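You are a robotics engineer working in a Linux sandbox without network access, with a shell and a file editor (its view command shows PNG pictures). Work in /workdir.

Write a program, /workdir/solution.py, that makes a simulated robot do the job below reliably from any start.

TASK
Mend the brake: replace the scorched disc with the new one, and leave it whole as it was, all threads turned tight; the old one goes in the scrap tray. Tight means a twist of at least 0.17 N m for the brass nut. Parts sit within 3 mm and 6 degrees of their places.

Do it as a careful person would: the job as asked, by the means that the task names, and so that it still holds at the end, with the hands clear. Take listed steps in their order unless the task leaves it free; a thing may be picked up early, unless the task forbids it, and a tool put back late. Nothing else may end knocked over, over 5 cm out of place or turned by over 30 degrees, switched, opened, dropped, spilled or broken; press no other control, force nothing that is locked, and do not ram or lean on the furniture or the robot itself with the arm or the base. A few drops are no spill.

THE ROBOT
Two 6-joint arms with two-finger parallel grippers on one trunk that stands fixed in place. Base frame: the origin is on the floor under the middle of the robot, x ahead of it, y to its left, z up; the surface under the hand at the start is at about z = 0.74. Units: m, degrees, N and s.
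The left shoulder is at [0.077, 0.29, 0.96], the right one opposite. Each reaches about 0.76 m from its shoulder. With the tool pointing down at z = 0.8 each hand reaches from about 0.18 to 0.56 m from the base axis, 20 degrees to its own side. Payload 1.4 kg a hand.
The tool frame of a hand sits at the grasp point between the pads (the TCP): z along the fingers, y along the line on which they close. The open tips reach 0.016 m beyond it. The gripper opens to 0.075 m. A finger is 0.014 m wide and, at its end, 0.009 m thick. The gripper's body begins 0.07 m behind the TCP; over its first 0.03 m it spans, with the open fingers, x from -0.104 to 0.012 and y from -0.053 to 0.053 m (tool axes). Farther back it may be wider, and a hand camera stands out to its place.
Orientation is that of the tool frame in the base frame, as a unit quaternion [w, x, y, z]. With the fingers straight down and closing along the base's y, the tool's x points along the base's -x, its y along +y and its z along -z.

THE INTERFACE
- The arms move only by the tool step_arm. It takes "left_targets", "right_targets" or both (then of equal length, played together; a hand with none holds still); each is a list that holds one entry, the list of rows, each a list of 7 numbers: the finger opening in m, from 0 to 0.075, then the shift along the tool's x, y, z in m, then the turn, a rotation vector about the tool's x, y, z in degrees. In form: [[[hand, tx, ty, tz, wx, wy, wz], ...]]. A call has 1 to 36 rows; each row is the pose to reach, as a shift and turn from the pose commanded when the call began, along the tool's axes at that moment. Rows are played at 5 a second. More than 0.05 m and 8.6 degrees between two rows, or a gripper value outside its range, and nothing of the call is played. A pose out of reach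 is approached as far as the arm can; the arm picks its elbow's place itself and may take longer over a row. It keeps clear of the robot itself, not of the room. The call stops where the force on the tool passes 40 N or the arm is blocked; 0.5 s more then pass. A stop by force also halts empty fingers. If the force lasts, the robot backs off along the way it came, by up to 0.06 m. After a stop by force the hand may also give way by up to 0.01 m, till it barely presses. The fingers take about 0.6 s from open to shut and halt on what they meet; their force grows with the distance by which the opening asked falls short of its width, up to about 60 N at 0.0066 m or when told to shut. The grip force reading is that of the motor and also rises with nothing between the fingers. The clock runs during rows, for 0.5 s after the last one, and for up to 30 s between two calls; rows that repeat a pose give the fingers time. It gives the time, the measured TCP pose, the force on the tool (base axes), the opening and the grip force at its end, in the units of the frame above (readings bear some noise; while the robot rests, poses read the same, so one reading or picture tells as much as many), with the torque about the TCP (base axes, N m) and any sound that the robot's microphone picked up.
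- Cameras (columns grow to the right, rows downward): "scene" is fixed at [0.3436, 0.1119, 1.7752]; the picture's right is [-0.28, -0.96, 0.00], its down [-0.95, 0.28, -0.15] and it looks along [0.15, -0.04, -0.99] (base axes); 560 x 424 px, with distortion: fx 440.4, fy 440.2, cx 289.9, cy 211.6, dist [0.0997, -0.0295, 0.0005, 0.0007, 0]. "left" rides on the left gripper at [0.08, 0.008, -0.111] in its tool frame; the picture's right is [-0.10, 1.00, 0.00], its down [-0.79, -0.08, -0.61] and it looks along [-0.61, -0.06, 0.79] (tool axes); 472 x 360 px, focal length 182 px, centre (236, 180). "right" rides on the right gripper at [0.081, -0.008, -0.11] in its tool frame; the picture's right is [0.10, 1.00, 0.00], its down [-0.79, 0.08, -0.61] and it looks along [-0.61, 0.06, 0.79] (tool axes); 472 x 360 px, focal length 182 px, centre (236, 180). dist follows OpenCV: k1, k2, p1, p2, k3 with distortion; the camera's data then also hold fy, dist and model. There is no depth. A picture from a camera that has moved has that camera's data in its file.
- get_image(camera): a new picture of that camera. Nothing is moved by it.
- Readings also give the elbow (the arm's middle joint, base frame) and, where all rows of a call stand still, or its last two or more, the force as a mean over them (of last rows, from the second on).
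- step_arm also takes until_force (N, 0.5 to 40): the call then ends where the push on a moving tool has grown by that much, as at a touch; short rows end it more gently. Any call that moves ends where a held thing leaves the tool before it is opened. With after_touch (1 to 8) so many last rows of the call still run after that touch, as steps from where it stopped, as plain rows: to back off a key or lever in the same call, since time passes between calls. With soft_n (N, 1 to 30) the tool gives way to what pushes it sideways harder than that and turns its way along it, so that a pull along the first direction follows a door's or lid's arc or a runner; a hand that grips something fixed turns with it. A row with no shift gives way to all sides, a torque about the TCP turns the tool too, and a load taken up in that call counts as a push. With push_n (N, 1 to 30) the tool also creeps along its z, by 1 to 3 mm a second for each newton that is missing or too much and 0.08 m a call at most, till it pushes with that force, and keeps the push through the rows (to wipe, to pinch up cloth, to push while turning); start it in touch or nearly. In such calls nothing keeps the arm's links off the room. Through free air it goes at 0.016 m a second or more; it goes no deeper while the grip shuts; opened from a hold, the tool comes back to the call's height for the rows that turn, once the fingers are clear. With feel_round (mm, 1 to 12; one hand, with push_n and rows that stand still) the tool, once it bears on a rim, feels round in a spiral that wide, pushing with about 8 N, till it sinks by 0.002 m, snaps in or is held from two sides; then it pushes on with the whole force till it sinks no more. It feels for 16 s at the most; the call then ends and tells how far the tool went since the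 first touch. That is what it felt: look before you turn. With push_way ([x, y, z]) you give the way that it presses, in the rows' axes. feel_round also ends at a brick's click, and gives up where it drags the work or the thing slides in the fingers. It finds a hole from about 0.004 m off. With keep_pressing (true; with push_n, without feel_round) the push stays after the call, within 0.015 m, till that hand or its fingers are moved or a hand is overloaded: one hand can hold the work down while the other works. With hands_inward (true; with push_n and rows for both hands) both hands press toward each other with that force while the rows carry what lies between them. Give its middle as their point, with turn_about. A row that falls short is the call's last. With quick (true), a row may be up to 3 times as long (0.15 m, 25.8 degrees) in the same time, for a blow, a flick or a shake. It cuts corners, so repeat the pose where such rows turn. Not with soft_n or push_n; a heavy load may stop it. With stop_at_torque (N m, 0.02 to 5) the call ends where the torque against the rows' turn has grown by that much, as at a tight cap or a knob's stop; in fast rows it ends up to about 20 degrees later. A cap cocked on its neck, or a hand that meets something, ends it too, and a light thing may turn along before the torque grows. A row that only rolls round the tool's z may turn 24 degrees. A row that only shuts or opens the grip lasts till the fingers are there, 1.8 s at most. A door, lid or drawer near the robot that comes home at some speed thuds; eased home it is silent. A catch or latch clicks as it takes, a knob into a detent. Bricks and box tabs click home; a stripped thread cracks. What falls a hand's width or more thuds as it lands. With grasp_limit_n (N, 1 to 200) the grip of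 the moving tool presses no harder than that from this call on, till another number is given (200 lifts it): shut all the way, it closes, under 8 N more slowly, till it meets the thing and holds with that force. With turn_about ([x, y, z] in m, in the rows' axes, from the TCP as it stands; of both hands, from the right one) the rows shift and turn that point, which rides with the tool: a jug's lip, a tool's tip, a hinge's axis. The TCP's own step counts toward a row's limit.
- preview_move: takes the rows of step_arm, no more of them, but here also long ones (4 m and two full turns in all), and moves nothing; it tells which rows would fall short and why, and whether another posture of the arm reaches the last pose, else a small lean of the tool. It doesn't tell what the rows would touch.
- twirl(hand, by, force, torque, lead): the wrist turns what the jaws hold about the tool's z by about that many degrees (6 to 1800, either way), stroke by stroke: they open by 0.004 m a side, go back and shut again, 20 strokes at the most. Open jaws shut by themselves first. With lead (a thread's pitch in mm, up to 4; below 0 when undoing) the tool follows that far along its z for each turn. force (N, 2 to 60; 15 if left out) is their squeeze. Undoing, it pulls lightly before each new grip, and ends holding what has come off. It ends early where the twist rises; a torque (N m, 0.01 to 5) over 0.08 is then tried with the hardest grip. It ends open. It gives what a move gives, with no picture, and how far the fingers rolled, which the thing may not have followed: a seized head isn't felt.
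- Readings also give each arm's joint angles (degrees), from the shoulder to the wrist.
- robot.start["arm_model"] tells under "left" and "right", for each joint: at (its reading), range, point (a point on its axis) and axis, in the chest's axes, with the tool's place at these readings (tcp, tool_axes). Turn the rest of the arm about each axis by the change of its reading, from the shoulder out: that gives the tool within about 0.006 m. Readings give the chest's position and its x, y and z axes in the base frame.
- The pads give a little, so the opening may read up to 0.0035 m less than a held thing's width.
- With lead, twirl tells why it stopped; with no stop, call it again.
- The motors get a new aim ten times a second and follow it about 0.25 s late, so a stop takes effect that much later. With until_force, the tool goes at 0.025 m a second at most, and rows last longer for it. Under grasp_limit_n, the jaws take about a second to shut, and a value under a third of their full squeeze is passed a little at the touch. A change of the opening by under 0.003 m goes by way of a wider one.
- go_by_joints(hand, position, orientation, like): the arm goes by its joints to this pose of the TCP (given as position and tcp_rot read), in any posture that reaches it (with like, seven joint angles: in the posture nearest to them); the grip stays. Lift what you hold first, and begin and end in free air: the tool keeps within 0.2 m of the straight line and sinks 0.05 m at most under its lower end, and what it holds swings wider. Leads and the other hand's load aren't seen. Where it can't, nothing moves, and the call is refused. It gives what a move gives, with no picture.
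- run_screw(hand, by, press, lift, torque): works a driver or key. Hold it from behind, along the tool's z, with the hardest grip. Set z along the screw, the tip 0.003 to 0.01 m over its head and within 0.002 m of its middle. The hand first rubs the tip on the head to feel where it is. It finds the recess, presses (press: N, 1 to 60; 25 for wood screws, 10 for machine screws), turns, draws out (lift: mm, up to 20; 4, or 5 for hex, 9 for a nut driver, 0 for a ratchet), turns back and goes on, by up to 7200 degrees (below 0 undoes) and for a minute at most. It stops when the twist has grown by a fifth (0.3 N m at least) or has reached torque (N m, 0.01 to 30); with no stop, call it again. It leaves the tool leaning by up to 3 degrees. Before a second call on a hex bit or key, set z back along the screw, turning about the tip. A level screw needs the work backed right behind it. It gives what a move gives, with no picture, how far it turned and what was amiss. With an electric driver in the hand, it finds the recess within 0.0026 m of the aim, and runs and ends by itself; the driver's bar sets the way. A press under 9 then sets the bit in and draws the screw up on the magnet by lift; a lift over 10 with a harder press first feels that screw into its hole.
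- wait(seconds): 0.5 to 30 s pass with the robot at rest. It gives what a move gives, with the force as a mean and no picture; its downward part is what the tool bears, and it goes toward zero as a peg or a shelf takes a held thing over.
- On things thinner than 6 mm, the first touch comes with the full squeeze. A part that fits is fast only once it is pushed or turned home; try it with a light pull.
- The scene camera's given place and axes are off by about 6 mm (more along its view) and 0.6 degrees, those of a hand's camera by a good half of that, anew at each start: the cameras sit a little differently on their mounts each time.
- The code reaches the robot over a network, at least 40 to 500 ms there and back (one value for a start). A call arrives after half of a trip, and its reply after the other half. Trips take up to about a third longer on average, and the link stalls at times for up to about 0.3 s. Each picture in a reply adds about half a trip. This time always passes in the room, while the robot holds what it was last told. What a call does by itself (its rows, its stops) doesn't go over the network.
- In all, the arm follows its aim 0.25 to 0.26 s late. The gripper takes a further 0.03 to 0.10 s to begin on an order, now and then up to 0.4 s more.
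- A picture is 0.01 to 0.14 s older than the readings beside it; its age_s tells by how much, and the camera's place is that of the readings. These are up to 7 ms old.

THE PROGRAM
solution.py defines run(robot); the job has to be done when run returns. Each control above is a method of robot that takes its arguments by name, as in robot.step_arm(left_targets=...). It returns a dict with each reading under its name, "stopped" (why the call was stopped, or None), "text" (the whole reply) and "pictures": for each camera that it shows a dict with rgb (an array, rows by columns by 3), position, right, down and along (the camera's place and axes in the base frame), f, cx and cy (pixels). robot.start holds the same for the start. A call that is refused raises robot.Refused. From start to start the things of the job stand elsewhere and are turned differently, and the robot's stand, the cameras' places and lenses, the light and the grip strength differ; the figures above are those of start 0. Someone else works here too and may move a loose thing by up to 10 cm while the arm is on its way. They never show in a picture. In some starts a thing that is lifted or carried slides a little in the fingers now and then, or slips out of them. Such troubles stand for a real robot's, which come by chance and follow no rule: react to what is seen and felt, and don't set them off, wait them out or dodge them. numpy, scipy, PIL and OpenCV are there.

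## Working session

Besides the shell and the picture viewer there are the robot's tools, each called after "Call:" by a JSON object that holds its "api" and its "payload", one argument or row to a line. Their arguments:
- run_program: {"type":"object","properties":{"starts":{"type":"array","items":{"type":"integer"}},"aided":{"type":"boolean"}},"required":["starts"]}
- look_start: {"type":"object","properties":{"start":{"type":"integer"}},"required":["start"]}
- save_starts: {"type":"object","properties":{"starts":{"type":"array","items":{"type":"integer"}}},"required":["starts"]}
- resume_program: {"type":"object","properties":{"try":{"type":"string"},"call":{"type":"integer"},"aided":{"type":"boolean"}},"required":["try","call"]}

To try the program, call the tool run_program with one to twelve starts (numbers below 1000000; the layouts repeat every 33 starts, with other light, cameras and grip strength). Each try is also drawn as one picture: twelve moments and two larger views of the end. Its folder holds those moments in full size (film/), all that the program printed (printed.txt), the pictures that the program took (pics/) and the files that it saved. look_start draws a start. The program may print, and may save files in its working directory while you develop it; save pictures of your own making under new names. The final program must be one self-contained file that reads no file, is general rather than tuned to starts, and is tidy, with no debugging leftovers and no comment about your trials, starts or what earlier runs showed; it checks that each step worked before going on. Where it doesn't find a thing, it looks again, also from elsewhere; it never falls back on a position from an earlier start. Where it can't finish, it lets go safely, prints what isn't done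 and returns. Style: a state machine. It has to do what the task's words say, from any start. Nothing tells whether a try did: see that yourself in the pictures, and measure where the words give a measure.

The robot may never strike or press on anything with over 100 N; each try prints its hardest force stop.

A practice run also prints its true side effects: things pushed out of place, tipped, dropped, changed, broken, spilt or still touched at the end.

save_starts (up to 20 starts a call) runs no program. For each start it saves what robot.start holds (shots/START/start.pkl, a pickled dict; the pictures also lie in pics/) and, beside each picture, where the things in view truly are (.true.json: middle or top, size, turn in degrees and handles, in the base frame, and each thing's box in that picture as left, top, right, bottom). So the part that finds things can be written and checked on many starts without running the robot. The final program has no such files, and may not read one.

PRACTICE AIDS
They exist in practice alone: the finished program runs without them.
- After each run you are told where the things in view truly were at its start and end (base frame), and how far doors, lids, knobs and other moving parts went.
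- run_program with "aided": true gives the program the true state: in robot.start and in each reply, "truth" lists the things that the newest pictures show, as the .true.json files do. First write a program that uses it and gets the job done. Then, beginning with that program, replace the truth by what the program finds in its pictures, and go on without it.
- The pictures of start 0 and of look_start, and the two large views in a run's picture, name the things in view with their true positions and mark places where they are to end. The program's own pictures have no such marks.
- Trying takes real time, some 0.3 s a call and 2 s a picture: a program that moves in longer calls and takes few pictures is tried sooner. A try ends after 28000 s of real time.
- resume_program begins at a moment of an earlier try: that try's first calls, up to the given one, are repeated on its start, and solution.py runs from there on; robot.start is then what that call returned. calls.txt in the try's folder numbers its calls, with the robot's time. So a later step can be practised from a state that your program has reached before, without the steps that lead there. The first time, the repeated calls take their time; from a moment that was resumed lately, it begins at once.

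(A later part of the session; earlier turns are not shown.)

```bash
cd /workdir; cat src/a_head.py src/b_*.py src/c_*.py
```

```text
"""Mend the joint brake: swap the scorched disc for the new one and close the brake again.

The hand cameras are the measuring tools. Things are spotted by their colour and measured by fitting
their outlines; the same outlines calibrate the arms. A state machine picks each step from where the
parts are, so a step that goes wrong is cleared up and then taken again.
"""
import itertools
import re
from collections import Counter
from dataclasses import dataclass
from functools import cached_property

import cv2
import numpy as np
from scipy.optimize import least_squares
from scipy.spatial.transform import Rotation

UP = np.array([0.0, 0.0, 1.0])
TABLE = 0.74


class Trouble(Exception):
    """A step that could not be brought to its end."""


def turn(vector):
    """Rotation matrix of a rotation vector in degrees."""
    return Rotation.from_rotvec(np.asarray(vector, float), degrees=True).as_matrix()


def turn_of(matrix):
    """Rotation vector, in degrees, of a rotation matrix."""
    return Rotation.from_matrix(matrix).as_rotvec(degrees=True)


def heading(degrees):
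    return np.array([np.cos(np.radians(degrees)), np.sin(np.radians(degrees)), 0.0])


def bearing(vector):
    return float(np.degrees(np.arctan2(vector[1], vector[0])))


def wrap(degrees, period=360.0):
    return (degrees + period / 2) % period - period / 2


def arcsine(sine):
    """The size, in degrees, of the angle that has this sine."""
    return float(np.degrees(np.arcsin(min(abs(sine), 1))))


def norm(vector):
    return float(np.linalg.norm(vector))


def apart(a, b):
    """The distance between two points, seen from above."""
    return norm(a[:2] - b[:2])


def at_height(point, z):
    return np.array([point[0], point[1], z])


class Pose:
    """A place p and axes r (as columns)."""

    def __init__(self, p=(0, 0, 0), r=np.eye(3)):
        self.p, self.r = np.array(p, float), np.array(r, float)

    def __matmul__(self, other):
        return Pose(self.p + self.r @ other.p, self.r @ other.r)

    def inverse(self):
        return Pose(-self.r.T @ self.p, self.r.T)

    def apply(self, points):
        return np.asarray(points) @ self.r.T + self.p

    def shifted(self, shift):
        return Pose(self.p + shift, self.r)

    def nudged(self, step, pivot=None):
        """Turned by step[3:] (degrees) about the pivot, then shifted by step[:3]."""
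        pivot, r = self.p if pivot is None else pivot, turn(step[3:])
        return Pose(pivot + r @ (self.p - pivot) + step[:3], r @ self.r)

    def step_to(self, other):
        return np.r_[other.p - self.p, turn_of(other.r @ self.r.T)]

    def is_near(self, other, distance=0.008, angle=8.0):
        return norm(self.step_to(other) / np.repeat([distance, angle], 3)) < 1

    def yaw(self):
        return bearing(self.r[:, 1]) - 90

    def tilt(self):
        return float(np.degrees(np.arccos(np.clip(self.r[2, 2], -1, 1))))


def standing(point, yaw=0.0, tilt=0.0):
    """The pose of a thing at the point; its top leans back against its yaw by the tilt."""
    return Pose(point, turn(UP * yaw) @ turn([0, -tilt, 0]))


# ---------------------------------------------------------------- seeing

FINGER = np.array([[7, 15.9, -35], [7, 11.7, -25], [7, 7.4, -15], [7, 5.7, -8], [7, 4.3, 0], [7, 2.9, 8],
                   [7, 1.5, 14.3], [7, 0, 14.3], [-5, 0, 14.3], [-12, 0, 7], [-20, 0, -3.2],
                   [-35, 0, -27.3], [-50, 0, -48.2]]) / 1000
OPPONENTS = np.float32([[30, 60, 10], [90, -120, 30], [35, 75, -110]])
CIRCLE = np.array([heading(angle) for angle in range(0, 360, 20)])
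CELL = 0.002
GRID = np.stack(np.broadcast_arrays(np.arange(0.18, 0.82, CELL)[:, None], np.arange(-0.46, 0.56, CELL), 0.0), -1)


def picture_pose(picture):
    return Pose(picture["position"], turn(turn_of(np.array([picture[k] for k in ("right", "down", "along")]).T)))


class Shape:
    """The edges and the upright solid cylinders (x, y, radius, foot, top) of a thing.

    An edge is a point, its tangent, and the side from which it shows (zero if from all).
    The contrast tells how much light, red and yellow count in finding the edges in a picture; if it is one way,
    they count only where they grow toward the inside.
    """

    contrast, one_way = (1.0, 1.5, 1.5), False

    def __init__(self, points=np.zeros((0, 3)), tangents=np.zeros((0, 3)), sides=0, solids=(), walls=()):
        self.points, self.tangents, self.sides = points, tangents, sides + 0 * points
        self.solids, self.walls = list(solids), list(walls)

    def __add__(self, other):
        return Shape(np.vstack([self.points, other.points]), np.vstack([self.tangents, other.tangents]),
                     np.vstack([self.sides, other.sides]), self.solids + other.solids, self.walls + other.walls)

    def shifted(self, shift):
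        step = np.array([shift[0], shift[1], 0, shift[2], shift[2]])
        return Shape(self.points + shift, self.tangents, self.sides, [s + step for s in self.solids],
                     [w + step for w in self.walls])

    def hides(self, points, eye):
        """Which of the points lie behind this thing's solids."""
        ray, hidden = eye - points, np.zeros(len(points), bool)
        a, rise = (ray[:, :2] ** 2).sum(1) + 1e-12, np.where(np.abs(ray[:, 2]) < 1e-9, 1e-9, ray[:, 2])
        for x, y, radius, foot, top in self.solids:
            out = points[:, :2] - [x, y]
            b = (out * ray[:, :2]).sum(1)
            k = b * b - a * ((out * out).sum(1) - (radius - 3e-4) ** 2)
            root = np.sqrt(np.maximum(k, 0))
            u, v = (foot + 2e-4 - points[:, 2]) / rise, (top - 2e-4 - points[:, 2]) / rise
            enter = np.maximum(np.maximum((-b - root) / a, np.minimum(u, v)), 0)
            leave = np.minimum(np.minimum((-b + root) / a, np.maximum(u, v)), 1)
            hidden |= (k > 0) & (leave > enter)
        return hidden

    def outline(self, eye):
        """The edges seen from the eye, with the walls' silhouettes."""
        showing = ((eye - self.points) * self.sides).sum(1) >= 0
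        points, tangents = [self.points[showing]], [self.tangents[showing]]
        for x, y, radius, foot, top in self.walls:
            out, heights = eye - [x, y, eye[2]], np.arange(foot + 0.001, top, 0.0018)[:, None] * UP
            half = np.degrees(np.arccos(min(radius / max(norm(out), 1e-6), 1)))
            for way in (-1, 1):
                points.append([x, y, 0] + radius * heading(bearing(out) + way * half) + heights)
                tangents.append(UP + 0 * heights)
        points, tangents = np.vstack(points), np.vstack(tangents)
        seen = ~self.hides(points, eye)
        return points[seen], tangents[seen]


def ring(radius, z, gap=0.002):
    angles = np.linspace(0, 2 * np.pi, max(12, int(2 * np.pi * radius / gap)), endpoint=False)
    c, s = np.cos(angles), np.sin(angles)
    return Shape(np.c_[radius * c, radius * s, 0 * c + z], np.c_[-s, c, 0 * c])


def far_rim(radius, z):
    """The half of a ring that lies away from the eye."""
    edge = ring(radius, z)
    return Shape(edge.points, edge.tangents, np.cross(UP, edge.tangents))


def solid(radius, foot, top, wall=False):
    cylinder = np.array([0, 0, radius, foot, top])
    return Shape(solids=[cylinder], walls=[cylinder] if wall else [])


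def polyline(corners, gap=0.002):
    shape = Shape()
    for a, b in zip(corners[:-1], corners[1:]):
        count = max(2, int(norm(b - a) / gap))
        shape += Shape(a + (np.arange(count)[:, None] + 0.5) / count * (b - a),
                       np.tile((b - a) / norm(b - a), (count, 1)))
    return shape


def finger_outlines(opening):
    finger = FINGER + [0, opening / 2, 0]
    return finger, finger * [1, -1, 1]


def share_within(plan, known, inner, outer):
    """For each cell of a plan, the share of the known cells in a ring round it that are set."""
    steps = np.arange(-int(outer / CELL), int(outer / CELL) + 1) * CELL
    distance = np.hypot(steps[:, None], steps)
    kernel = np.float32((distance >= inner) & (distance <= outer))
    total, count = (cv2.filter2D(layer, -1, kernel / kernel.sum()) for layer in (plan * known, known))
    return total / np.maximum(count, 0.45)


class View:
    """A hand camera's picture, with the camera's pose and a gain that evens out dull and crisp cameras."""

    def __init__(self, picture, pose, gain=1.0):
        self.pose, self.focal, self.gain = pose, picture["f"], gain
        self.centre = np.array([picture["cx"], picture["cy"]]) - 0.5
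        rgb = picture["rgb"].astype(np.float32) / 255
        self.lab = cv2.cvtColor(rgb, cv2.COLOR_RGB2Lab)
        self.light = cv2.GaussianBlur(rgb ** 2.2 @ OPPONENTS.T, (0, 0), 0.6)
        self.covered = np.zeros(self.lab.shape[:2], np.uint8)

    def project(self, points, camera=None):
        camera = self.pose if camera is None else camera
        local = (points - camera.p) @ camera.r
        return local[..., :2] / np.maximum(local[..., 2:], 1e-3) * self.focal + self.centre

    def slid(self, point, lift, over=0.0):
        """The point, lifted so that what is that far over it stays on its line of sight."""
        ray = point + UP * over - self.pose.p
        return point + ray * lift / ray[2]

    def cover(self, pixels, margin):
        """Leave out the polygon with these corners."""
        corners = [np.round(pixels).astype(np.int32)]
        cv2.fillPoly(self.covered, corners, 1)
        cv2.polylines(self.covered, corners, True, 1, 2 * margin)

    def cover_gripper(self, mount, opening):
        """Leave out the pixels that the hand's own fingers and body fill."""
        for finger in finger_outlines(opening):
            root = finger[0] + np.array([0, np.sign(finger[0, 1]) * 0.012, -0.02])
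            self.cover(self.project(np.vstack([root, finger, [0.007, finger[-1, 1], -0.07]]), mount), 2)
        self.covered[int(self.project(np.array([0.007, 0, -0.056]), mount)[1]) - 2:] = 1

    def cover_thing(self, shape, pose):
        self.cover(cv2.convexHull(np.float32(self.project(pose.apply(shape.points))))[:, 0], 2)

    @cached_property
    def paints(self):
        """Masks of the colours on the bench, judged against the blue table and the grey gripper."""
        lab = cv2.GaussianBlur(self.lab, (0, 0), 1.0)
        light, tint = lab[..., 0], lab[..., 1:] / (lab[..., :1] + 16)
        lit = tint[(light > 30) & (self.covered == 0)]
        table = np.median(lit[lit[:, 1] <= np.percentile(lit[:, 1], 25)], 0)
        contrast = np.clip(norm(table - np.median(tint[-85:-15, 195:275], (0, 1))), 0.055, 0.11)
        red, yellow = np.moveaxis((tint - table) / contrast, -1, 0)
        blue = (np.hypot(red, yellow) < 0.65) & (light > 20)
        shaded = (np.abs(red) < 0.65) & (yellow > -1.5) & (yellow < 0.65) & (light > 20)
        busy = np.sqrt((np.square(np.gradient(lab, axis=(0, 1)))).sum((0, 3))) / (light + 16)
        plain = blue & (busy < 0.011 + 2 * np.median(busy[blue]))
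        return {"blue": shaded, "table": plain, "any": ~plain,
                "yellow": (yellow > 2.6) & (red > -0.15 * yellow) & (red < 0.5 * yellow) & (light > 22),
                "dark": (light < 0.62 * np.median(light[blue])) & (yellow > 1.5) & (red > 0),
                "green": (yellow > 1.8) & (red < -0.2 * yellow),
                "red": (red > 2.8) & (red > 0.7 * yellow)}

    def from_above(self, z, *masks):
        """The masks laid out on the grid at the height z, and last the cells that this view shows."""
        pixels = np.float32(self.project(GRID + UP * z))
        near = np.linalg.norm(GRID + UP * z - self.pose.p, axis=2) < 3.2 * (self.pose.p[2] - z)
        return [cv2.remap(np.float32(mask), pixels, None, cv2.INTER_LINEAR) * near
                for mask in (*masks, self.covered == 0)]

    def spots(self, paint, radius, height):
        """Places, best first, where a patch of that paint and size stands with bare table round it."""
        blur = 0.006 + 0.6 * height
        patch, table, known = self.from_above(TABLE + height / 2, self.paints[paint], self.paints["table"])
        score = (share_within(patch, known, 0, radius)
                 * share_within(table, known, radius + blur, radius + blur + 0.014))
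        places = []
        while score.max() > 0.33 and len(places) < 5:
            distance = np.linalg.norm(GRID - GRID.reshape(-1, 3)[score.argmax()], axis=2)
            peak = (distance < radius + blur) & (score > 0.9 * score.max())
            places.append(at_height(GRID[peak].mean(0), TABLE))
            score[distance < 1.5 * radius + blur] = 0
        return places

    def share(self, paint, points):
        """The share of these points, or of each row of them, that show in that paint."""
        pixels = self.project(points)
        u, v = np.moveaxis(np.round(pixels).astype(int) % self.covered.shape[::-1], -1, 0)
        return np.mean(self.paints[paint][v, u] & self.shows(pixels), -1)

    def overlap(self, shape, pose, paint):
        """How well a shape's silhouette matches the paint; what is neither paint nor table may stand in front of it."""
        inside = np.zeros_like(self.covered)
        for x, y, radius, foot, top in shape.solids:
            rims = pose.apply(np.vstack([[x, y, z] + radius * CIRCLE for z in (foot, top)]))
            cv2.fillConvexPoly(inside, cv2.convexHull(np.int32(self.project(rims).clip(-999, 999).round())), 1)
        painted, bare = (self.paints[name] & (self.covered == 0) for name in (paint, "table"))
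        hit, near, missed = (np.count_nonzero(area & mask) for area, mask in (
            (inside, painted), (cv2.dilate(inside, np.ones((15, 15))), painted), (inside, bare)))
        return hit / (near + missed + 0.2 * np.count_nonzero(inside) + 1)

    def shows(self, pixels):
        height, width = self.covered.shape
        u, v = np.round(pixels[..., 0]).astype(int), np.round(pixels[..., 1]).astype(int)
        inside = (u > 2) & (u < width - 3) & (v > 2) & (v < height - 3)
        return inside & (self.covered[v.clip(0, height - 1), u.clip(0, width - 1)] == 0)

    def edges(self, pixels, normals, reach, contrast, one_way=False):
        """For each pixel, the offset along its normal of the likeliest edge, and that edge's steepness.

        Edges are found in linear light, where the lens's blur doesn't shift them toward their dark side.
        """
        along, across = np.arange(-reach - 0.75, reach + 0.76, 0.25), normals[:, ::-1] * [-1, 1]
        profile = 0
        for side in (-0.8, 0, 0.8):
            grid = (pixels[:, None] + along[:, None] * normals[:, None] + side * across[:, None]).astype(np.float32)
            profile = profile + cv2.remap(self.light, grid, None, cv2.INTER_CUBIC, borderMode=cv2.BORDER_REPLICATE)
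        change = np.maximum(profile[:, 4:] - profile[:, :-4], 0 if one_way else -np.inf)
        slope, along = np.linalg.norm(change * contrast, axis=2) / 3, along[2:-2]
        a, b, c = slope[:, :-2], slope[:, 1:-1], slope[:, 2:]
        steep = b * self.gain / 2.2 * np.maximum(profile[:, 3:-3, 0] / 300, 0.01) ** (1 / 2.2 - 1)
< truncated lines 329-385 >
... ---------------------------------------------------------------- the arms

FINGERTIP, WRIST = np.array([0.0, 0.0, 0.016]), np.array([0.0, 0.0, -0.2])
FINGER_HULL = np.array([[-48, -27, -10, 5, 14.3], [-62, -47, -36, -14, -5], [20, 17, 10, 6, 6]]) / 1000
FINGER_SKIN = np.array([[x, y, z] for z in np.linspace(-0.048, 0.0143, 18)
                        for x in np.linspace(np.interp(z, FINGER_HULL[0], FINGER_HULL[1]), 0.007, 8)
                        for y in (0, np.interp(z, FINGER_HULL[0], FINGER_HULL[2]))])
HOUSING = np.array(list(itertools.product(np.linspace(-0.104, 0.012, 10), np.linspace(-0.053, 0.053, 9), [-0.07])))
CAMERA_CASE = [0.005, 0, -0.008] + 0.014 * np.array(list(itertools.product((-1, 0, 1), repeat=3)))


def pinch(point, yaw, pitch):
    """The tool pose with the fingers on both sides of the point and their lowest corners level with it.

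    They close level and across the yaw, and point down, leaning toward the yaw by the pitch.
    """
    axes, sine = standing(point, yaw, pitch).r @ np.diag([-1.0, 1.0, -1.0]), abs(np.sin(np.radians(pitch)))
    along = min(0.007, 0.0029 / max(sine, 1e-6))
    return Pose(point + UP * along * sine - axes @ (FINGERTIP + [np.sign(pitch) * (0.007 - along), 0, 0]), axes)


def pitch_of(tool):
    return float(np.degrees(np.arctan2(-tool.r[2, 0], -tool.r[2, 2])))


def eased(tool, share):
    """The tool pose, brought by that share toward a pitch that comes easily to the wrist."""
    return tool.nudged(np.r_[0, 0, 0, tool.r[:, 1] * share * (pitch_of(tool) - 16)])


class Link:
    """The robot, its newest readings, and the count of the clicks that it has heard."""

    def __init__(self, robot):
        self.robot, self.readings, self.text, self.clicks = robot, robot.start, "", 0

    def call(self, name, **arguments):
        reply = getattr(self.robot, name)(**arguments)
        if "left_position" in reply:
            self.readings, self.text = reply, reply["text"].lower()
            self.clicks += bool(re.search(r"heard:.*(click|snap)", self.text))
        return reply


class Arm:
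    """One arm: its kinematics, its calibration, and moves that make up for the joints' friction."""

    JOINTS = [0, 1, 3, 4, 5, 6]
    SCATTER = np.array([0.15, 0.3, 0.5, 0.4, 0.2, 0.2])
    STIFFNESS = np.array([80.0, 80.0, 80.0, 10.0, 10.0, 10.0])
    SLOWNESS = np.array([0, 0, 0, 0.9, 0.9, 0.9])
    PLAY = np.array([0.14, 0.0, 0.0, 0.0, 0.0, 0.0])
    FOLDED = np.array([[-180, 180], [-20, 180], [0, 163], [-180, 180], [0, 180], [-180, 180]])

    def __init__(self, link, side):
        start, model = link.robot.start, link.robot.start["arm_model"][side]
        chest = Pose(start["chest position"], np.array(start["chest axes"]).T)
        self.link, self.side = link, side
        self.zero = np.array(model["at"])[self.JOINTS]
        self.limits = np.array(model["range"])[self.JOINTS].clip(self.FOLDED[:, :1], self.FOLDED[:, 1:])
        self.points = chest.apply(np.array(model["point"])[self.JOINTS])
        self.axes = np.array(model["axis"])[self.JOINTS] @ chest.r.T
        self.axes /= np.linalg.norm(self.axes, axis=1)[:, None]
        self.home = chest @ Pose(model["tcp"], turn(turn_of(np.array(model["tool_axes"]).T)))
        self.offsets, self.sag, self.calibrated = np.zeros(6), 0.0, False
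        self.play, self.slack = self.PLAY.copy(), np.zeros(6)
        self.opening = 0.075
        self.q = self.read()
        self.command, self.doubt = self.q.copy(), np.full(6, 0.2 ** 2)
        picture = start["pictures"][side]
        mount = self.chain(self.q).inverse() @ picture_pose(picture)
        self.mount, self.gain = fit_camera(picture, mount, self.width())

    def chain(self, q, jacobian=False):
        """The tool's pose at joint angles q, as the motors would read it."""
        r, t, axes, points = np.eye(3), np.zeros(3), [], []
        for axis, point, step in zip(self.axes, self.points, turn(self.axes * (q - self.zero)[:, None])):
            axes.append(r @ axis)
            points.append(r @ point + t)
            t, r = t + r @ (point - step @ point), r @ step
        pose = Pose(t, r) @ self.home
        if not jacobian:
            return pose
        return pose, np.vstack([np.radians(np.cross(axes, pose.p - points)).T, np.transpose(axes)])

    def reading(self, name):
        return np.array(self.link.readings[f"{self.side}_{name}"])

    def width(self):
        return float(self.reading("opening"))

    def read(self):
        """Joint angles, sharpened by the finer reading of the tool's place."""
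        q = self.reading("joint angles")[self.JOINTS]
        pose, jacobian = self.chain(q, True)
        j, miss = jacobian[:3], self.reading("position") - pose.p
        return q + j.T @ np.linalg.solve(j @ j.T + np.eye(3) * 2.5e-5, miss)

    def tool(self):
        """Where the tool truly is."""
        return self.chain(self.q + self.offsets - self.slack * self.play).shifted(-UP * self.sag)

    def azimuth(self, point):
        return bearing(point - self.points[0])

    def radius(self, point):
        return apart(point, self.points[0])

    def look(self):
        picture = self.link.call("get_image", camera=self.side)["pictures"][self.side]
        view = View(picture, self.tool() @ self.mount, self.gain)
        view.cover_gripper(self.mount, self.width())
        return view

    def solve(self, goal, seed):
        """Joint angles that bring the tool truly to the goal, or None."""
        q, goal = seed + self.offsets, goal.shifted(UP * self.sag)
        scale = np.array([1, 1, 1, 0.003, 0.003, 0.003])
        for _ in range(40):
            pose, jacobian = self.chain(q, True)
            miss, jacobian = pose.step_to(goal) * scale, jacobian * scale[:, None]
            if norm(miss) < 2e-5:
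                q = q - self.offsets
                inside = np.all(q > self.limits[:, 0] + 1) and np.all(q < self.limits[:, 1] - 1)
                return q if inside else None
            step = np.linalg.solve(jacobian.T @ jacobian + 1e-9 * np.eye(6), jacobian.T @ miss)
            q += step / max(1.0, np.abs(step).max() / 15)
            q[2] = max(q[2], 20.0)
        return None

    def posture(self, goal):
        return self.solve(goal, np.array([self.azimuth(goal.p) * self.axes[0][2], 40.0, 70.0, 50.0, 90.0, 0.0]))

    def reaches(self, goal, elbow=50.0):
        """Whether the goal can be had clear of the trunk, with a bent elbow and room to spare in every joint."""
        q = self.posture(goal)
        if q is None or q[2] < elbow or norm(goal.apply(WRIST)[:2]) < 0.225:
            return False
        return bool(np.all((q > self.limits[:, 0] + 6) & (q < self.limits[:, 1] - 6)))

    def path(self, poses):
        """Joint angles for a run of true poses; those on the way are drawn in if they lie out of reach."""
        run = [self.q]
        for pose in poses:
            backs = [0] if pose is poses[-1] else np.arange(0, 0.04, 0.005)
            tries = (self.solve(pose.shifted(-back * heading(self.azimuth(pose.p))), run[-1]) for back in backs)
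            run.append(next((q for q in tries if q is not None), None))
            if run[-1] is None:
                raise Trouble(f"the {self.side} arm does not reach {np.round(pose.p, 3)}")
        return run[1:]

    @staticmethod
    def friction(q):
        """By how many degrees each joint trails its aim; the shoulder's friction grows with its load."""
        return np.array([0.32, 0.76 + 0.95 * abs(np.sin(np.radians(q[1]))), 0.78, 0.66, 0.62, 0.55])

    def lead(self, run, force=None):
        """Commands for a run of joint angles: each joint is led by its friction, its play and the force wanted."""
        link, slack, commands = self.q - self.slack * self.play, self.slack.copy(), []
        lag = np.clip(self.command - self.q, -self.friction(self.q), self.friction(self.q))
        for goal in run:
            way = np.where(np.abs(goal - link) > 0.04, np.sign(goal - link), 0.0)
            link = np.where(way != 0, goal, link)
            slack = np.where(way != 0, way, slack)
            lag = np.where(way != 0, way * self.friction(goal), lag)
            commands.append(link + slack * self.play + lag + self.strain(goal, force))
        return list(commands + np.diff(np.array(run + run[-1:]), axis=0) * self.SLOWNESS)

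    def strain(self, q, force):
        """How far the joints' aims must lie beyond q for the tool to push with that force."""
        if force is None:
            return 0.0
        return np.degrees(np.degrees(self.chain(q, True)[1][:3]).T @ force / self.STIFFNESS)

    def send(self, commands, opening, free=True, **options):
        """Play joint commands as rows; returns why the arm was stopped, or None."""
        limit, steps = np.array([0.047, 8.2]) * (2.5 if options.get("quick") else 1), []
        for before, command in zip([self.command] + commands, commands):
            step = self.chain(before).step_to(self.chain(command))
            parts = int(np.ceil(max(norm(step[:3]) / limit[0], norm(step[3:]) / limit[1], 1e-6)))
            steps += [before + (command - before) * k / parts for k in range(1, parts + 1)]
        self.opening, stopped = opening, None
        while steps and not stopped:
            part, steps = steps[:36], steps[36:]
            origin = self.chain(self.command).inverse()
            rows = [[float(v) for v in (opening, *row.p, *turn_of(row.r))]
                    for row in (origin @ self.chain(command) for command in part)]
            stopped = self.link.call("step_arm", **{self.side + "_targets": [rows]}, **options)["stopped"]
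            short = re.search(r"out of reach.*?row (\d+)", self.link.text)
            self.track(part[:int(short[1])] if short else part, free and not (steps or stopped or short))
            if stopped or short:
                lag = 0.0 if stopped else np.clip(self.command - self.q, -self.friction(self.q), self.friction(self.q))
                self.command, self.doubt, stopped = self.q + lag, self.doubt + 1.0, stopped or "out of reach"
        return stopped

    def track(self, commands, free):
        """Keep account of the joints' aims, which a stop leaves in doubt, and of the side where their play lies."""
        expected, travel = self.q, np.zeros(6)
        for command in commands:
            step = np.clip(expected, command - self.friction(command), command + self.friction(command)) - expected
            self.slack = np.clip(self.slack + step / np.maximum(self.play, 0.05), -1, 1)
            travel = np.where(step * travel < 0, 0, travel) + step
            expected = expected + step
        self.q, self.command, self.doubt = self.read(), commands[-1], self.doubt + 0.015 ** 2
        if free:
            miss = (self.q - expected) * (np.abs(travel) > 0.8)
            gain = (miss != 0) * self.doubt / (self.doubt + self.SCATTER ** 2)
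            surprise = np.maximum(np.abs((1 - gain) * miss) - 3 * self.SCATTER, 0)
            self.command, self.doubt = self.command + gain * miss, (1 - gain) * self.doubt + (0.2 * surprise) ** 2

    def limber(self):
        """After a stop, move every joint a little, upward and back, to learn where its aim lies."""
        if self.doubt.max() > 0.5:
            start, way = self.tool(), np.where(self.chain(self.q, True)[1][2] > 0, 1, -1)
            self.move(self.chain(self.q + self.offsets + 2.0 * way), pace=0.015)
            self.move(start, pace=0.015)

    def facing(self, pose):
        """The yaw of a tool pose, counted so that the wrist never has to pass its stop."""
        return self.azimuth(pose.p) + wrap(pose.yaw() - self.azimuth(pose.p))

    def line(self, start, goal, pace):
        """Poses on the straight way to the goal."""
        swing = UP * (self.facing(goal) - self.facing(start))
        lean = turn_of(turn(-swing) @ goal.r @ start.r.T)
        count = int(np.ceil(max(norm(goal.p - start.p) / pace, np.hypot(norm(swing), norm(lean)) / 7.0, 1e-6)))
        return [Pose(start.p + share * (goal.p - start.p), turn(share * swing) @ turn(share * lean) @ start.r)
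                for share in np.arange(1, count + 1) / count]

    def follow(self, poses, opening=None, settle=3, force=None, ease=False, **options):
        """Go along the poses, one to a row; a new opening is made first, and ease takes the force off at the end.

        Returns whether a twist stopped it.
        """
        run = self.path(poses)
        commands = self.lead(run, force)
        first = [] if opening in (None, self.opening) else [self.command]
        last = commands[-1:] * settle + [commands[-1] - self.strain(run[-1], force)] * 2 * ease
        options.setdefault("free", force is None)
        stopped = self.send(first + commands + last, opening if first else self.opening, **options)
        if stopped and not ("stop_at_torque" in options and "torque" in stopped):
            raise Trouble(f"the {self.side} arm was stopped: {stopped}")
        return bool(stopped)

    def move(self, *goals, pace=0.025, **options):
        """Go through the goals on straight lines."""
        poses = [self.tool()]
        for goal in goals:
            poses += self.line(poses[-1], goal, pace)
        return self.follow(poses[1:], **options)

    def trim(self, goal, tolerance, tries=3):
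        """Correct small errors in free air; returns what is left, as a share of the tolerance (2 mm in height)."""
        for left in range(tries, -1, -1):
            error = max(apart(self.tool().p, goal.p) / tolerance, abs(self.tool().p[2] - goal.p[2]) / 0.002)
            if error < 1 or not left:
                return error
            self.move(goal, settle=2)

    def grip(self, opening, force=None):
        """Open or shut the fingers where they are; returns their width."""
        self.send([self.command], opening, free=False, **({} if force is None else {"grasp_limit_n": force}))
        return self.width()

    def calibrate(self, sightings, thing):
        """Fit the joints' offsets to sightings (joints, slack, tool pose in its frame) of one standing thing.

        Returns that thing's pose and the sightings' mean miss in standard deviations.
        """
        spread = np.r_[0.3, 1.5, 1.5, 5, 4, 5, 0.03, 0.06, 1, 1, 100]
        noise = np.r_[0.0008, 0.0008, 0.0008, 0.25, 0.25, 0.25]
        prior = np.r_[np.zeros(7), self.PLAY[0], thing.p[:2], thing.yaw()]

        def misses(x):
            thing = standing([x[8], x[9], TABLE + x[6]], x[10])
            return np.concatenate([self.chain(q + x[:6] - slack * np.r_[x[7], self.PLAY[1:]]).step_to(thing @ tool)
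                                   / noise for q, slack, tool in sightings])

        x = least_squares(lambda x: np.r_[misses(x), (x - prior) / spread], prior, x_scale=spread,
                          loss="soft_l1", f_scale=2).x
        self.offsets, self.sag, self.play[0] = x[:6], x[6], np.clip(x[7], 0.05, 0.3)
        return standing([x[8], x[9], TABLE], x[10]), float(np.abs(misses(x)).mean())
```

```bash
cd /workdir; sed -n 222,278p src/b_vision.py; cat src/d_parts.py
```

```text
        slope, along = np.linalg.norm(change * contrast, axis=2) / 3, along[2:-2]
        a, b, c = slope[:, :-2], slope[:, 1:-1], slope[:, 2:]
        steep = b * self.gain / 2.2 * np.maximum(profile[:, 3:-3, 0] / 300, 0.01) ** (1 / 2.2 - 1)
        score = ((b >= c) & (b > a)) * steep / (steep + 4) * np.exp(-0.5 * (along[1:-1] / (0.8 * reach)) ** 2)
        best = np.arange(len(pixels)), score.argmax(1)
        a, b, c = a[best], b[best], c[best]
        offset = along[1:-1][best[1]] + 0.25 * np.clip(0.5 * (a - c) / np.minimum(a - 2 * b + c, -1e-6), -1, 1)
        return offset, (score[best] > 0) * steep[best]

    def visible(self, shape, camera):
        """A shape's edge points in sight, with their pixels and normals."""
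        points, tangents = shape.outline(camera.p)
        pixels = self.project(points, camera)
        keep = self.shows(pixels)
        points, pixels = points[keep], pixels[keep]
        way = self.project(points + 1e-4 * tangents[keep], camera) - pixels
        return points, pixels, way[:, ::-1] * [1, -1] / (np.linalg.norm(way, axis=1)[:, None] + 1e-12)

    def fit(self, shape, guess, spread, pivot, reaches=(6, 5, 4, 3, 2, 1.5, 1.5)):
        """Fit a shape's pose to the edges; spread is the guess's doubt (mm, then degrees about the pivot).

        Returns the share of its outline that lies on edges, and the pose.
        """
        spread, x, pose = np.array(spread) * [0.001, 0.001, 0.001, 1, 1, 1], np.zeros(6), guess
        tiny = np.r_[1e-5, 1e-5, 1e-5, 0.01, 0.01, 0.01]
        for reach in reaches:
            points, pixels, normals = self.visible(shape, pose.inverse() @ self.pose)
            if len(points) < max(12, 0.15 * len(shape.points)):
                return 0.0, pose
            offset, steepness = self.edges(pixels, normals, reach, shape.contrast, shape.one_way)
            strength = steepness ** 2 / (steepness ** 2 + 16)
            moved = [self.project(guess.nudged(x + step, pivot).apply(points)) for step in np.diag(tiny)]
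            slopes = np.stack([((m - pixels) * normals).sum(1) for m in moved], 1) * (spread / tiny)
            step = np.zeros(6)
            for scale in (0.6, 0.35, 0.2, 0.2, 0.2):
                miss = offset - slopes @ step
                weight = strength / (1 + (miss / (scale * reach)) ** 2) / max(0.8, 0.5 * reach) ** 2
                step = np.linalg.solve(slopes.T @ (slopes * weight[:, None]) + np.eye(6),
                                       slopes.T @ (weight * offset) - x / spread)
            x = x + step * spread
            pose = guess.nudged(x, pivot)
        return float(np.mean(strength * np.exp(-0.5 * ((offset - slopes @ step) / 0.5) ** 2))), pose

    def best_fit(self, shape, guesses, spread, lift):
        """The best of the fits from these guesses, each pivoting that far above its foot."""
        return max((self.fit(shape, guess, spread, guess.apply(UP * lift)) for guess in guesses),
                   key=lambda fit: fit[0], default=(0.0, None))


def fit_camera(picture, mount, opening):
    """The camera's true pose on the hand and its gain, from the fingers' outline in its picture."""
    view, fingers = View(picture, mount), finger_outlines(opening)
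    hand = view.fit(polyline(fingers[0]) + polyline(fingers[1]), Pose(), [2.5] * 3 + [0.25] * 3, mount.p,
                    (9, 8, 6, 5, 4, 3, 2, 1.5))[1]
    mount = hand.inverse() @ mount
    _, pixels, normals = view.visible(polyline(fingers[0][:8]) + polyline(fingers[1][:8]), mount)
    return mount, 22 / np.clip(np.median(view.edges(pixels, normals, 2, (1, 0, 0))[1]), 11, 27)


# ---------------------------------------------------------------- the things (heights from each one's underside)

STUDS = [0.039 * heading(120 * k) for k in range(3)]
BOSS_TOP, THREAD_LENGTH, THREAD_PITCH, TRAY_FLOOR = 0.057, 0.006, 0.001, 0.004


def hexagon(flats, z):
    return polyline([flats / np.sqrt(3) * heading(30 + 60 * k) + UP * z for k in range(7)], 0.0015)


def tray_edge(half, z, outside, label=0.0):
    """A square with round corners that shows from outside (1) or inside (-1), less the part that a label takes."""
    points = [0.043 * np.sqrt(2) * heading(45 + 90 * k) + (half - 0.043) * heading(90 * k + angle) + UP * z
              for k in range(4) for angle in (0, 30, 60, 90)]
    edge = polyline(points + points[:1])
    keep = np.abs(edge.points[:, :2]).min(1) >= label
    return Shape(edge.points[keep], edge.tangents[keep], outside * np.cross(edge.tangents[keep], UP))


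def at_studs(shape):
    return sum((shape.shifted(stud) for stud in STUDS), Shape())


BODY = (solid(0.048, 0, 0.024, True) + solid(0.047, 0.024, 0.03) + ring(0.048, 0, 0.004) + ring(0.047, 0.03, 0.003)
        + solid(0.0085, 0.03, 0.039) + solid(0.0045, 0.039, 0.049)
        + at_studs(solid(0.005, 0.03, 0.039, True) + solid(0.003, 0.039, 0.053, True) + ring(0.005, 0.03)
                   + ring(0.003, 0.053)))
PLATE = (solid(0.047, 0, 0.006) + solid(0.02, 0.006, 0.018) + ring(0.047, 0.006, 0.003) + ring(0.047, 0, 0.004)
         + ring(0.02, 0.018, 0.003) + at_studs(ring(0.0029, 0.006)))
NUT = (solid(0.012, 0.014, 0.0258, True) + solid(0.007, 0, 0.014, True) + ring(0.01188, 0.02588, 0.0015)
       + ring(0.01188, 0.01412, 0.0015) + ring(0.00688, 0.00012, 0.0015) + ring(0.0033, 0.026) + ring(0.0033, 0))
COLLAR = solid(0.013, 0.0002, 0.0098, True) + ring(0.01278, 0.00978, 0.0015) + ring(0.01278, 0.00022, 0.0015)
DISC = solid(0.028, 0, 0.009) + ring(0.0279, 0.0089) + ring(0.0279, 0.0001) + hexagon(0.0172, 0.009)
SCORCHED = solid(0.028, 0, 0.009, True) + far_rim(0.0279, 0.0089) + ring(0.0279, 0.0001)
TRAY = solid(0.03, 0, 0.027) + tray_edge(0.0545, 0.0275, -1) + tray_edge(0.054, 0.005, 1, 0.032)
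TRAY.contrast, TRAY.one_way = (0.0, 0.0, 1.0), True

# The tilts and yaws in which a part that has fallen may come to rest.
LEANING = ((0, 0), *itertools.product((20, 45), range(0, 360, 45)))
ON_EDGE = (*LEANING, *((90, yaw) for yaw in range(-90, 90, 30)))
TOPPLED = ((0, 0), (180, 0), *((85, yaw) for yaw in range(0, 360, 30)))


@dataclass(eq=False)
class Thing:
    """Something on the bench.

    Symmetry is the turn after which it looks the same, or 0 if it is round, and its turns are tried at the stride.
    Fair is the least share of its outline that a picture has to show.
    Upset, it lies, leans or is hemmed in; astray, it has to be looked for.
    """

    name: str
    shape: Shape
    paint: str
    radius: float
    height: float
    symmetry: int
    fair: float
    stride: int = 15
    pose: Pose = None
    upset: bool = False
    astray: bool = False

    def resting(self, point, turned=0.0):
        """Its pose moved to the point, and set straight unless it is upset."""
        return Pose(point, self.pose.r @ turn(UP * turned)) if self.upset else standing(point, self.pose.yaw() + turned)

    def middle(self, pose):
        return pose.apply(UP * self.height / 2)

    def lowest(self, pose):
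        return pose.apply(self.shape.points)[:, 2].min()

    def turns(self):
        return range(-self.symmetry // 2, self.symmetry // 2, self.stride) if self.symmetry else [0]

    def spread(self, shift, rise, lean, twist):
        """The doubt of a guess at its pose; a hexagon is a faint mark, so a fit is left free to follow it."""
        if self.upset:
            return [shift, shift, 3, 5, 5, 5]
        return [shift, shift, rise, lean, lean, {0: 0.01, 60: 40}.get(self.symmetry, twist)]


@dataclass(eq=False)
class Part(Thing):
    """A part of the brake, gripped across its width with the fingertips at the height grip_at.

    Its seat is in the brake's frame; it meets its guide at the height entry over that, and sits at rise.
    Let go with less tilt than steady, it comes to stand.
    While it is in a hand, gripped is its pose there as it was taken, and held its pose there as last seen.
    """

    width: float = 0.0
    grip_at: float = 0.0
    squeeze: float = 0.0
    seat: np.ndarray = None
    entry: float = 0.0
    falls: tuple = LEANING
    steady: float = 35.0
    fitted: bool = True
    rise: float = 0.0
    tight: bool = True
    gripped: Pose = None
    held: Pose = None

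    @property
    def opening(self):
        return min(self.width + (0.012 if self.upset else 0.02), 0.071)

    @property
    def span(self):
        """Its size between the fingers."""
        return self.height if self.held and abs(self.held.r[1, 2]) > 0.7 else self.width

    def grasp(self, pose, yaw, pitch):
        """The tool pose for gripping it: the tool leans with it, or, if it lies, grips across it or end to end."""
        axis = pose.r[:, 2]
        if pose.tilt() < 45:
            return Pose(pose.p, turn(heading(bearing(axis) + 90) * pose.tilt())) @ pinch(UP * self.grip_at, yaw, pitch)
        endwise = abs(axis @ heading(yaw + 90)) > 0.7
        point = self.middle(pose) + axis * (0 if endwise else self.grip_at / 2)
        return pinch(at_height(point, max(point[2] - 0.0085, self.lowest(pose) + 0.0025)), yaw, pitch)

    def awkwardness(self, yaw, pitch):
        """How ill a grip at this yaw and pitch would serve to stand it up: by the tilt that the wrist can't undo."""
        ahead, aside, up = self.pose.r[:, 2] @ turn(UP * yaw)
        if self.pose.tilt() < 45:
            return arcsine(aside)
        left_over = abs(wrap(pitch + bearing([up, ahead]) - 4)) - 46
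        return np.inf if 15 < arcsine(aside) < 68 else max(left_over, arcsine(aside))

    def flaw(self, tool):
        """How ill it is left if the tool lets it go like this: it should stand, or else lie with its top toward -x."""
        pose = tool @ self.held
        if pose.tilt() < self.steady:
            return pose.tilt()
        return 50 + abs(pose.tilt() - 85) + abs(bearing(-pose.r[:, 2])) / 3

    def tool_for(self, point, yaw):
        """The tool pose, facing that yaw, that has this part standing at the point as it is held."""
        tool = self.held.inverse()
        return standing(point, yaw - tool.yaw()) @ tool

    def laid(self, point, yaw, pitch):
        """The tool pose, at that yaw and about that pitch, that rests this part on the point."""
        tool = pinch(point, yaw, pitch)
        if (tool @ self.held).tilt() < 6:
            tool = self.tool_for(point, yaw)
        lowest = min(self.lowest(tool @ self.held), tool.apply(FINGER_SKIN)[:, 2].min() - 0.002)
        return tool.shifted(point - at_height(self.middle(tool @ self.held), lowest))
```

```bash
cd /workdir; cat src/e_bench.py
```

```text
class Bench:
    """What is known of the things on the bench, and the looking that keeps it true."""

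    GOOD, FAIR = 0.43, 0.33

    def __init__(self):
        disc = dict(width=0.056, grip_at=0.0017, squeeze=40, seat=UP * 0.03, entry=0.009)
        self.brake = Thing("brake", BODY, "any", 0.048, 0.071, 120, 0.33)
        self.tray = Thing("scrap tray", TRAY, "yellow", 0.06, 0.028, 90, 0.33)
        self.old_disc = Part("scorched disc", SCORCHED, "dark", 0.028, 0.009, 0, 0.45, **disc)
        self.new_disc = Part("new disc", DISC, "green", 0.028, 0.009, 60, 0.45, fitted=False, **disc)
        self.collar = Part("collar", COLLAR, "red", 0.013, 0.01, 0, 0.5, width=0.026, grip_at=0.0025, squeeze=50,
                           seat=UP * 0.039, entry=0.01, falls=ON_EDGE)
        self.plate = Part("end plate", PLATE, "any", 0.047, 0.018, 120, 0.42, stride=6, width=0.04, grip_at=0.008,
                          squeeze=55, seat=UP * 0.039, entry=0.014)
        self.nuts = [Part("nut", NUT, "yellow", 0.012, 0.026, 0, 0.52, width=0.024, grip_at=0.0135, squeeze=35,
                          seat=stud + UP * 0.045, entry=0.008, falls=TOPPLED, steady=12) for stud in STUDS[::-1]]
        self.parts = [self.old_disc, self.new_disc, self.collar, self.plate, *self.nuts]
        self.things = [self.brake, self.tray, *self.parts]
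        self.brake.astray = self.tray.astray = self.new_disc.astray = True
        self.bare, self.left_edge = np.zeros(GRID.shape[:2], bool), np.inf

    def shape(self, thing):
        if thing is not self.brake:
            return thing.shape
        return sum((part.shape.shifted(part.seat + UP * part.rise) for part in self.parts if part.fitted), BODY)

    def top(self, thing):
        return max(solid[4] for solid in self.shape(thing).solids)

    def seat(self, part, rise=0.0):
        return self.brake.pose.apply(part.seat + UP * rise)

    def place(self, part):
        """A part's pose, on the brake or off it."""
        return self.brake.resting(self.seat(part, part.rise)) if part.fitted else part.resting(part.pose.p)

    def others(self, thing):
        """The other things known to stand on the table."""
        loose = [part for part in self.parts if not (part.fitted or part.held or part.astray)]
        return [other for other in (self.brake, self.tray, *loose) if other.pose and other is not thing]

    def lose(self, part):
        """Note that a part is not where it was thought to be."""
        if part.fitted:
            part.pose = self.place(part)
        part.astray, part.fitted, part.tight = True, False, False

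    def scrapped(self):
        disc, tray = self.old_disc, self.tray
        if disc.fitted or disc.held or disc.astray:
            return False
        return apart(disc.middle(disc.pose), tray.pose.p) < 0.04 and disc.middle(disc.pose)[2] < TABLE + tray.height

    def ground(self, points, things, margin=0.0, table=TABLE):
        """The height of what is under each point, with these things made wider by the margin."""
        heights = [np.full(len(points), table)]
        for thing in things:
            if thing is self.tray:
                out = np.abs(thing.pose.inverse().apply(points)[:, :2]).max(1)
                heights.append(np.where(out < 0.055 + margin, TABLE + TRAY_FLOOR, table))
                heights.append(np.where(np.abs(out - 0.052) < 0.003 + margin, TABLE + thing.height, table))
                continue
            for x, y, radius, _, top in self.shape(thing).solids:
                inside = np.linalg.norm((points - thing.pose.apply([x, y, top]))[:, :2], axis=1) < radius + margin
                heights.append(np.where(inside, TABLE + top, table))
        return np.max(heights, 0)

    def spots(self, view, thing):
        """Places in the view where the thing may stand, apart from those that other things take."""
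        return [spot for spot in view.spots(thing.paint, 0.85 * thing.radius, 0.8 * self.top(thing))
                if all(apart(spot, other.pose.p) > 0.8 * other.radius + 0.4 * thing.radius
                       for other in self.others(thing))]

    def see(self, view, thing, rise_doubt):
        """Measure a thing near its last place, or else wherever the view shows it; False if it doesn't."""
        shape, top, last = self.shape(thing), self.top(thing), thing.pose.p
        gap = (thing.lowest(thing.pose) if thing.upset else last[2]) - TABLE
        if abs(gap) < 0.004:
            last = last - UP * gap / 2

        def fit(places, turns, shift, twist):
            guesses = [thing.resting(at_height(place, last[2]), turned) for place in places for turned in turns]
            return view.best_fit(shape, guesses, thing.spread(shift, rise_doubt, 0.5, twist), top)

        def rough_fits():
            for radius, step in ((0.006, 60), (0.013, 45)):
                yield fit([last + radius * heading(angle) for angle in range(0, 360, step)], [0], 10, 8)[1]
            spots = [spot for spot in self.spots(view, thing) if apart(spot, last) < 0.15]
            yield fit([last] + spots[:2], thing.turns(), 10, 8)[1]

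        turns, others = np.array([0] if thing is self.brake else thing.turns()), rough_fits()
        quality, pose = fit([last], turns, 4, 3)
        while quality < max(thing.fair + 0.1, 0.5) and (rough := next(others, None)):
            second = fit([rough.p], turns + wrap(rough.yaw() - thing.pose.yaw()), 4, 3)
            if second[0] > quality + 0.04:
                quality, pose = second
        if quality > thing.fair:
            thing.pose = pose
        return quality > thing.fair

    def discover(self, views, thing):
        """Look for a thing anywhere on the table, and take its place from the view that shows it best."""
        best, shape = self.GOOD, self.shape(thing)
        for view in views:
            for spot in self.spots(view, thing):
                if thing.pose and apart(spot, thing.pose.p) > 0.25:
                    continue
                quality, pose = self.rough_fit(view, thing, spot)
                quality *= min(1.0, 0.3 + view.shows(view.project(pose.apply(shape.points))).mean())
                if quality > best:
                    best, thing.astray = quality, False
                    thing.pose = standing(view.slid(pose.p, TABLE - pose.p[2], self.top(thing) / 2), pose.yaw())
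        return best > self.GOOD

    def rough_fit(self, view, thing, spot):
        """Fit a thing that stands somewhere near the spot, with little trust in the camera's pose."""
        shape, top, spread = self.shape(thing), self.top(thing), thing.spread(8, 8, 2.5, 8)
        ahead = 0.15 * thing.radius * heading(bearing(spot - view.pose.p))
        guesses = [standing(view.slid(spot + way * ahead, lift, top / 2), turned)
                   for way, lift in ((-1, 0), (0, -0.012), (1, 0)) for turned in thing.turns()]
        quality, pose = view.best_fit(shape, guesses, spread, top)
        if quality > 0.15:
            guesses = [standing(view.slid(pose.p, TABLE + lift - pose.p[2], top / 2), pose.yaw())
                       for lift in (-0.02, -0.01, 0, 0.01)]
            pose = view.best_fit(shape, [pose] + guesses, spread, top)[1]
        return view.best_fit(shape, [pose], spread, top)

    def hunt(self, views, part, reach):
        """Look, within that reach of its last place, for a part that may lie anyhow; two views have to show it."""
        def overlap(pose):
            return np.mean([view.overlap(part.shape, pose, part.paint) for view in views])

        def fit(pose):
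            fits = [view.best_fit(part.shape, [pose], [3, 3, 3, 7, 7, 7], part.height / 2) for view in views]
            qualities, steps = zip(*((quality, pose.step_to(seen)) for quality, seen in fits))
            return (np.average(sorted(qualities), weights=[1, 2, 4, 4][-len(views):]),
                    pose.nudged(np.average(steps, 0, np.power(qualities, 4) + 1e-9)))

        finds = []
        for count, guess in enumerate(sorted(self.leads(views, part, reach), key=overlap, reverse=True)[:400]):
            quality, pose = fit(guess)
            if quality > 0.25:
                quality, pose = fit(pose)
            if quality > part.fair - 0.15 and not self.mistaken(part, part.middle(pose)[None])[0]:
                finds.append((quality + overlap(pose), quality, pose))
            if count > 40 and any(quality > part.fair + 0.05 for _, quality, _ in finds):
                break
        if finds:
            part.pose = max(finds, key=lambda find: find[0])[2]
        return bool(finds)

    def leads(self, views, part, reach):
        """Guesses at a lost part's pose: on its seat, and wherever its paint shows in two views."""
        last, step = part.middle(part.pose), round(0.3 * part.radius / CELL)
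        cells = GRID[::step, ::step].reshape(-1, 3)
        cells = cells[np.linalg.norm(cells - at_height(last, 0), axis=1) < reach]
        cells = cells + UP * (self.ground(cells, self.others(part))[:, None] + part.height / 2)
        circles = cells[:, None] + 0.6 * part.radius * CIRCLE
        shares = np.sort([view.share(part.paint, circles) for view in views], 0)[-2] * ~self.mistaken(part, cells)
        best = np.argsort(np.linalg.norm(cells - last, axis=1) - shares)[:200]
        seated = [self.brake.pose @ Pose(part.seat + UP * part.entry * share) for share in (0, 0.5, 1)]
        return seated + [pose for cell in cells[best[shares[best] > 0.3]] for pose in self.rests(part, cell)]

    def mistaken(self, part, points):
        """Which of the points are taken by other things of the part's paint."""
        taken = (self.ground(points, [self.tray], 0.006) > TABLE) & (part.paint == self.tray.paint)
        for other in self.parts:
            if other.paint == part.paint and not (other is part or other.astray):
                taken |= np.linalg.norm(points - other.middle(self.place(other)), axis=1) < 0.016
        return taken

    def rests(self, part, point):
        """The ways in which the part may have come to rest with its middle about the point: those that leave it low."""
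        skin, rests = np.vstack([part.shape.points * [scale, scale, 1] for scale in (1, 0.6, 0.2)]), []
        for margin in (0, -0.005):
            poses = [standing(point, yaw, tilt) @ Pose(-UP * part.height / 2) for tilt, yaw in part.falls]
            lifts = [(self.ground(pose.apply(skin), self.others(part), margin) - pose.apply(skin)[:, 2]).max()
                     for pose in poses]
            poses = [pose.shifted(UP * lift) for pose, lift in zip(poses, lifts) if lift < min(lifts) + 0.009]
            rests += [pose for pose in poses if not any(pose.is_near(rest, 0.003) for rest in rests)]
        return rests

    def regain(self, part):
        """Note how a part that has been found again stands: on the table, on its stud, or upset."""
        pose, seat = part.pose, self.seat(part)
        part.astray, part.rise = False, float(np.clip(pose.p[2] - seat[2], 0.001, part.entry))
        part.fitted = part in self.nuts and pose.tilt() < 15 and norm(pose.p - seat - UP * part.rise) < 0.007
        on_table = abs(pose.p[2] - TABLE) < 0.008 and self.ground(pose.p[None], self.others(part))[0] == TABLE
        part.upset = not (part.fitted or on_table and pose.tilt() < 10)

    def sits(self, view, part, rises):
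        """How well the view shows a part over its seat at one of these heights, that height, and its tilt."""
        slack = (0.4, 0.01) if part in self.nuts else (1.0, 2.5)
        guesses = [self.brake.pose @ Pose(part.seat + UP * rise) for rise in rises]
        quality, pose = view.best_fit(part.shape, guesses, [slack[0], slack[0], 2, slack[1], slack[1], 0.01], 0)
        pose = self.brake.pose.inverse() @ pose
        return quality, pose.p[2] - part.seat[2], pose.tilt()

    def hangs(self, view, nut, rise):
        """Whether the brake has come up with a nut that was lifted by that much."""
        brake, out = self.brake, heading(bearing(self.seat(nut) - self.brake.pose.p))
        tipping = np.r_[0, 0, 0, np.cross(out, UP) * np.degrees(rise / (brake.radius + norm(nut.seat[:2])))]
        down = [brake.pose, brake.pose.shifted(UP * 0.004)]
        up = [brake.pose.shifted(UP * rise), brake.pose.nudged(tipping, brake.pose.p - brake.radius * out)]
        down, up = (view.best_fit(self.shape(brake), guesses, [3, 3, 1.5, 1.5, 1.5, 3], self.top(brake) / 2)[0]
                    for guesses in (down, up))
        return up > down

    def note_bare_table(self, view, near=None):
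        """Enter the view, all of it or just round a point, in the map of bare table; shadows don't spoil that."""
        table, blue, known = view.from_above(TABLE, view.paints["table"], view.paints["blue"])
        if near is not None:
            known *= np.linalg.norm(GRID - at_height(near, 0), axis=2) < 0.07
        self.bare = np.where(known > 0.99, (table > 0.5) | self.bare & (blue > 0.5), self.bare)
        self.left_edge = GRID[self.bare, 1].max(initial=self.brake.pose.p[1])

    def room(self, part):
        """For each cell, how much room there is to spare for setting the part down there."""
        bare = cv2.medianBlur(np.uint8(self.bare), 5)
        room = cv2.distanceTransform(np.pad(bare, 1), cv2.DIST_L2, 5)[1:-1, 1:-1] * CELL - 0.012
        for other in self.others(part):
            clearance = other.radius + (0.03 if other is self.brake else 0.014)
            room = np.minimum(room, np.linalg.norm(GRID - at_height(other.pose.p, 0), axis=2) - clearance)
        return room - part.radius

    def free_spots(self, part, near, arms):
        """Bare places that these arms reach with ease, beginning near the given one; an upset part goes close in."""
        room, spots = self.room(part), []
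        cost = np.linalg.norm(GRID - at_height(near, 0), axis=2) + 10.0 * (room < 0) + 4 * np.maximum(0.018 - room, 0)
        for arm in arms:
            radius = np.linalg.norm(GRID - at_height(arm.points[0], 0), axis=2)
            cost += 10.0 * ((radius < 0.29) | (radius > 0.555)) + np.maximum(radius - 0.5, 0)
            cost += 3 * np.maximum(radius - 0.4, 0) * part.upset
        while cost.min() < 0.6 and len(spots) < 40:
            spots.append(at_height(GRID.reshape(-1, 3)[cost.argmin()], TABLE))
            cost[np.linalg.norm(GRID - at_height(spots[-1], 0), axis=2) < 0.025] = np.inf
        return spots
```

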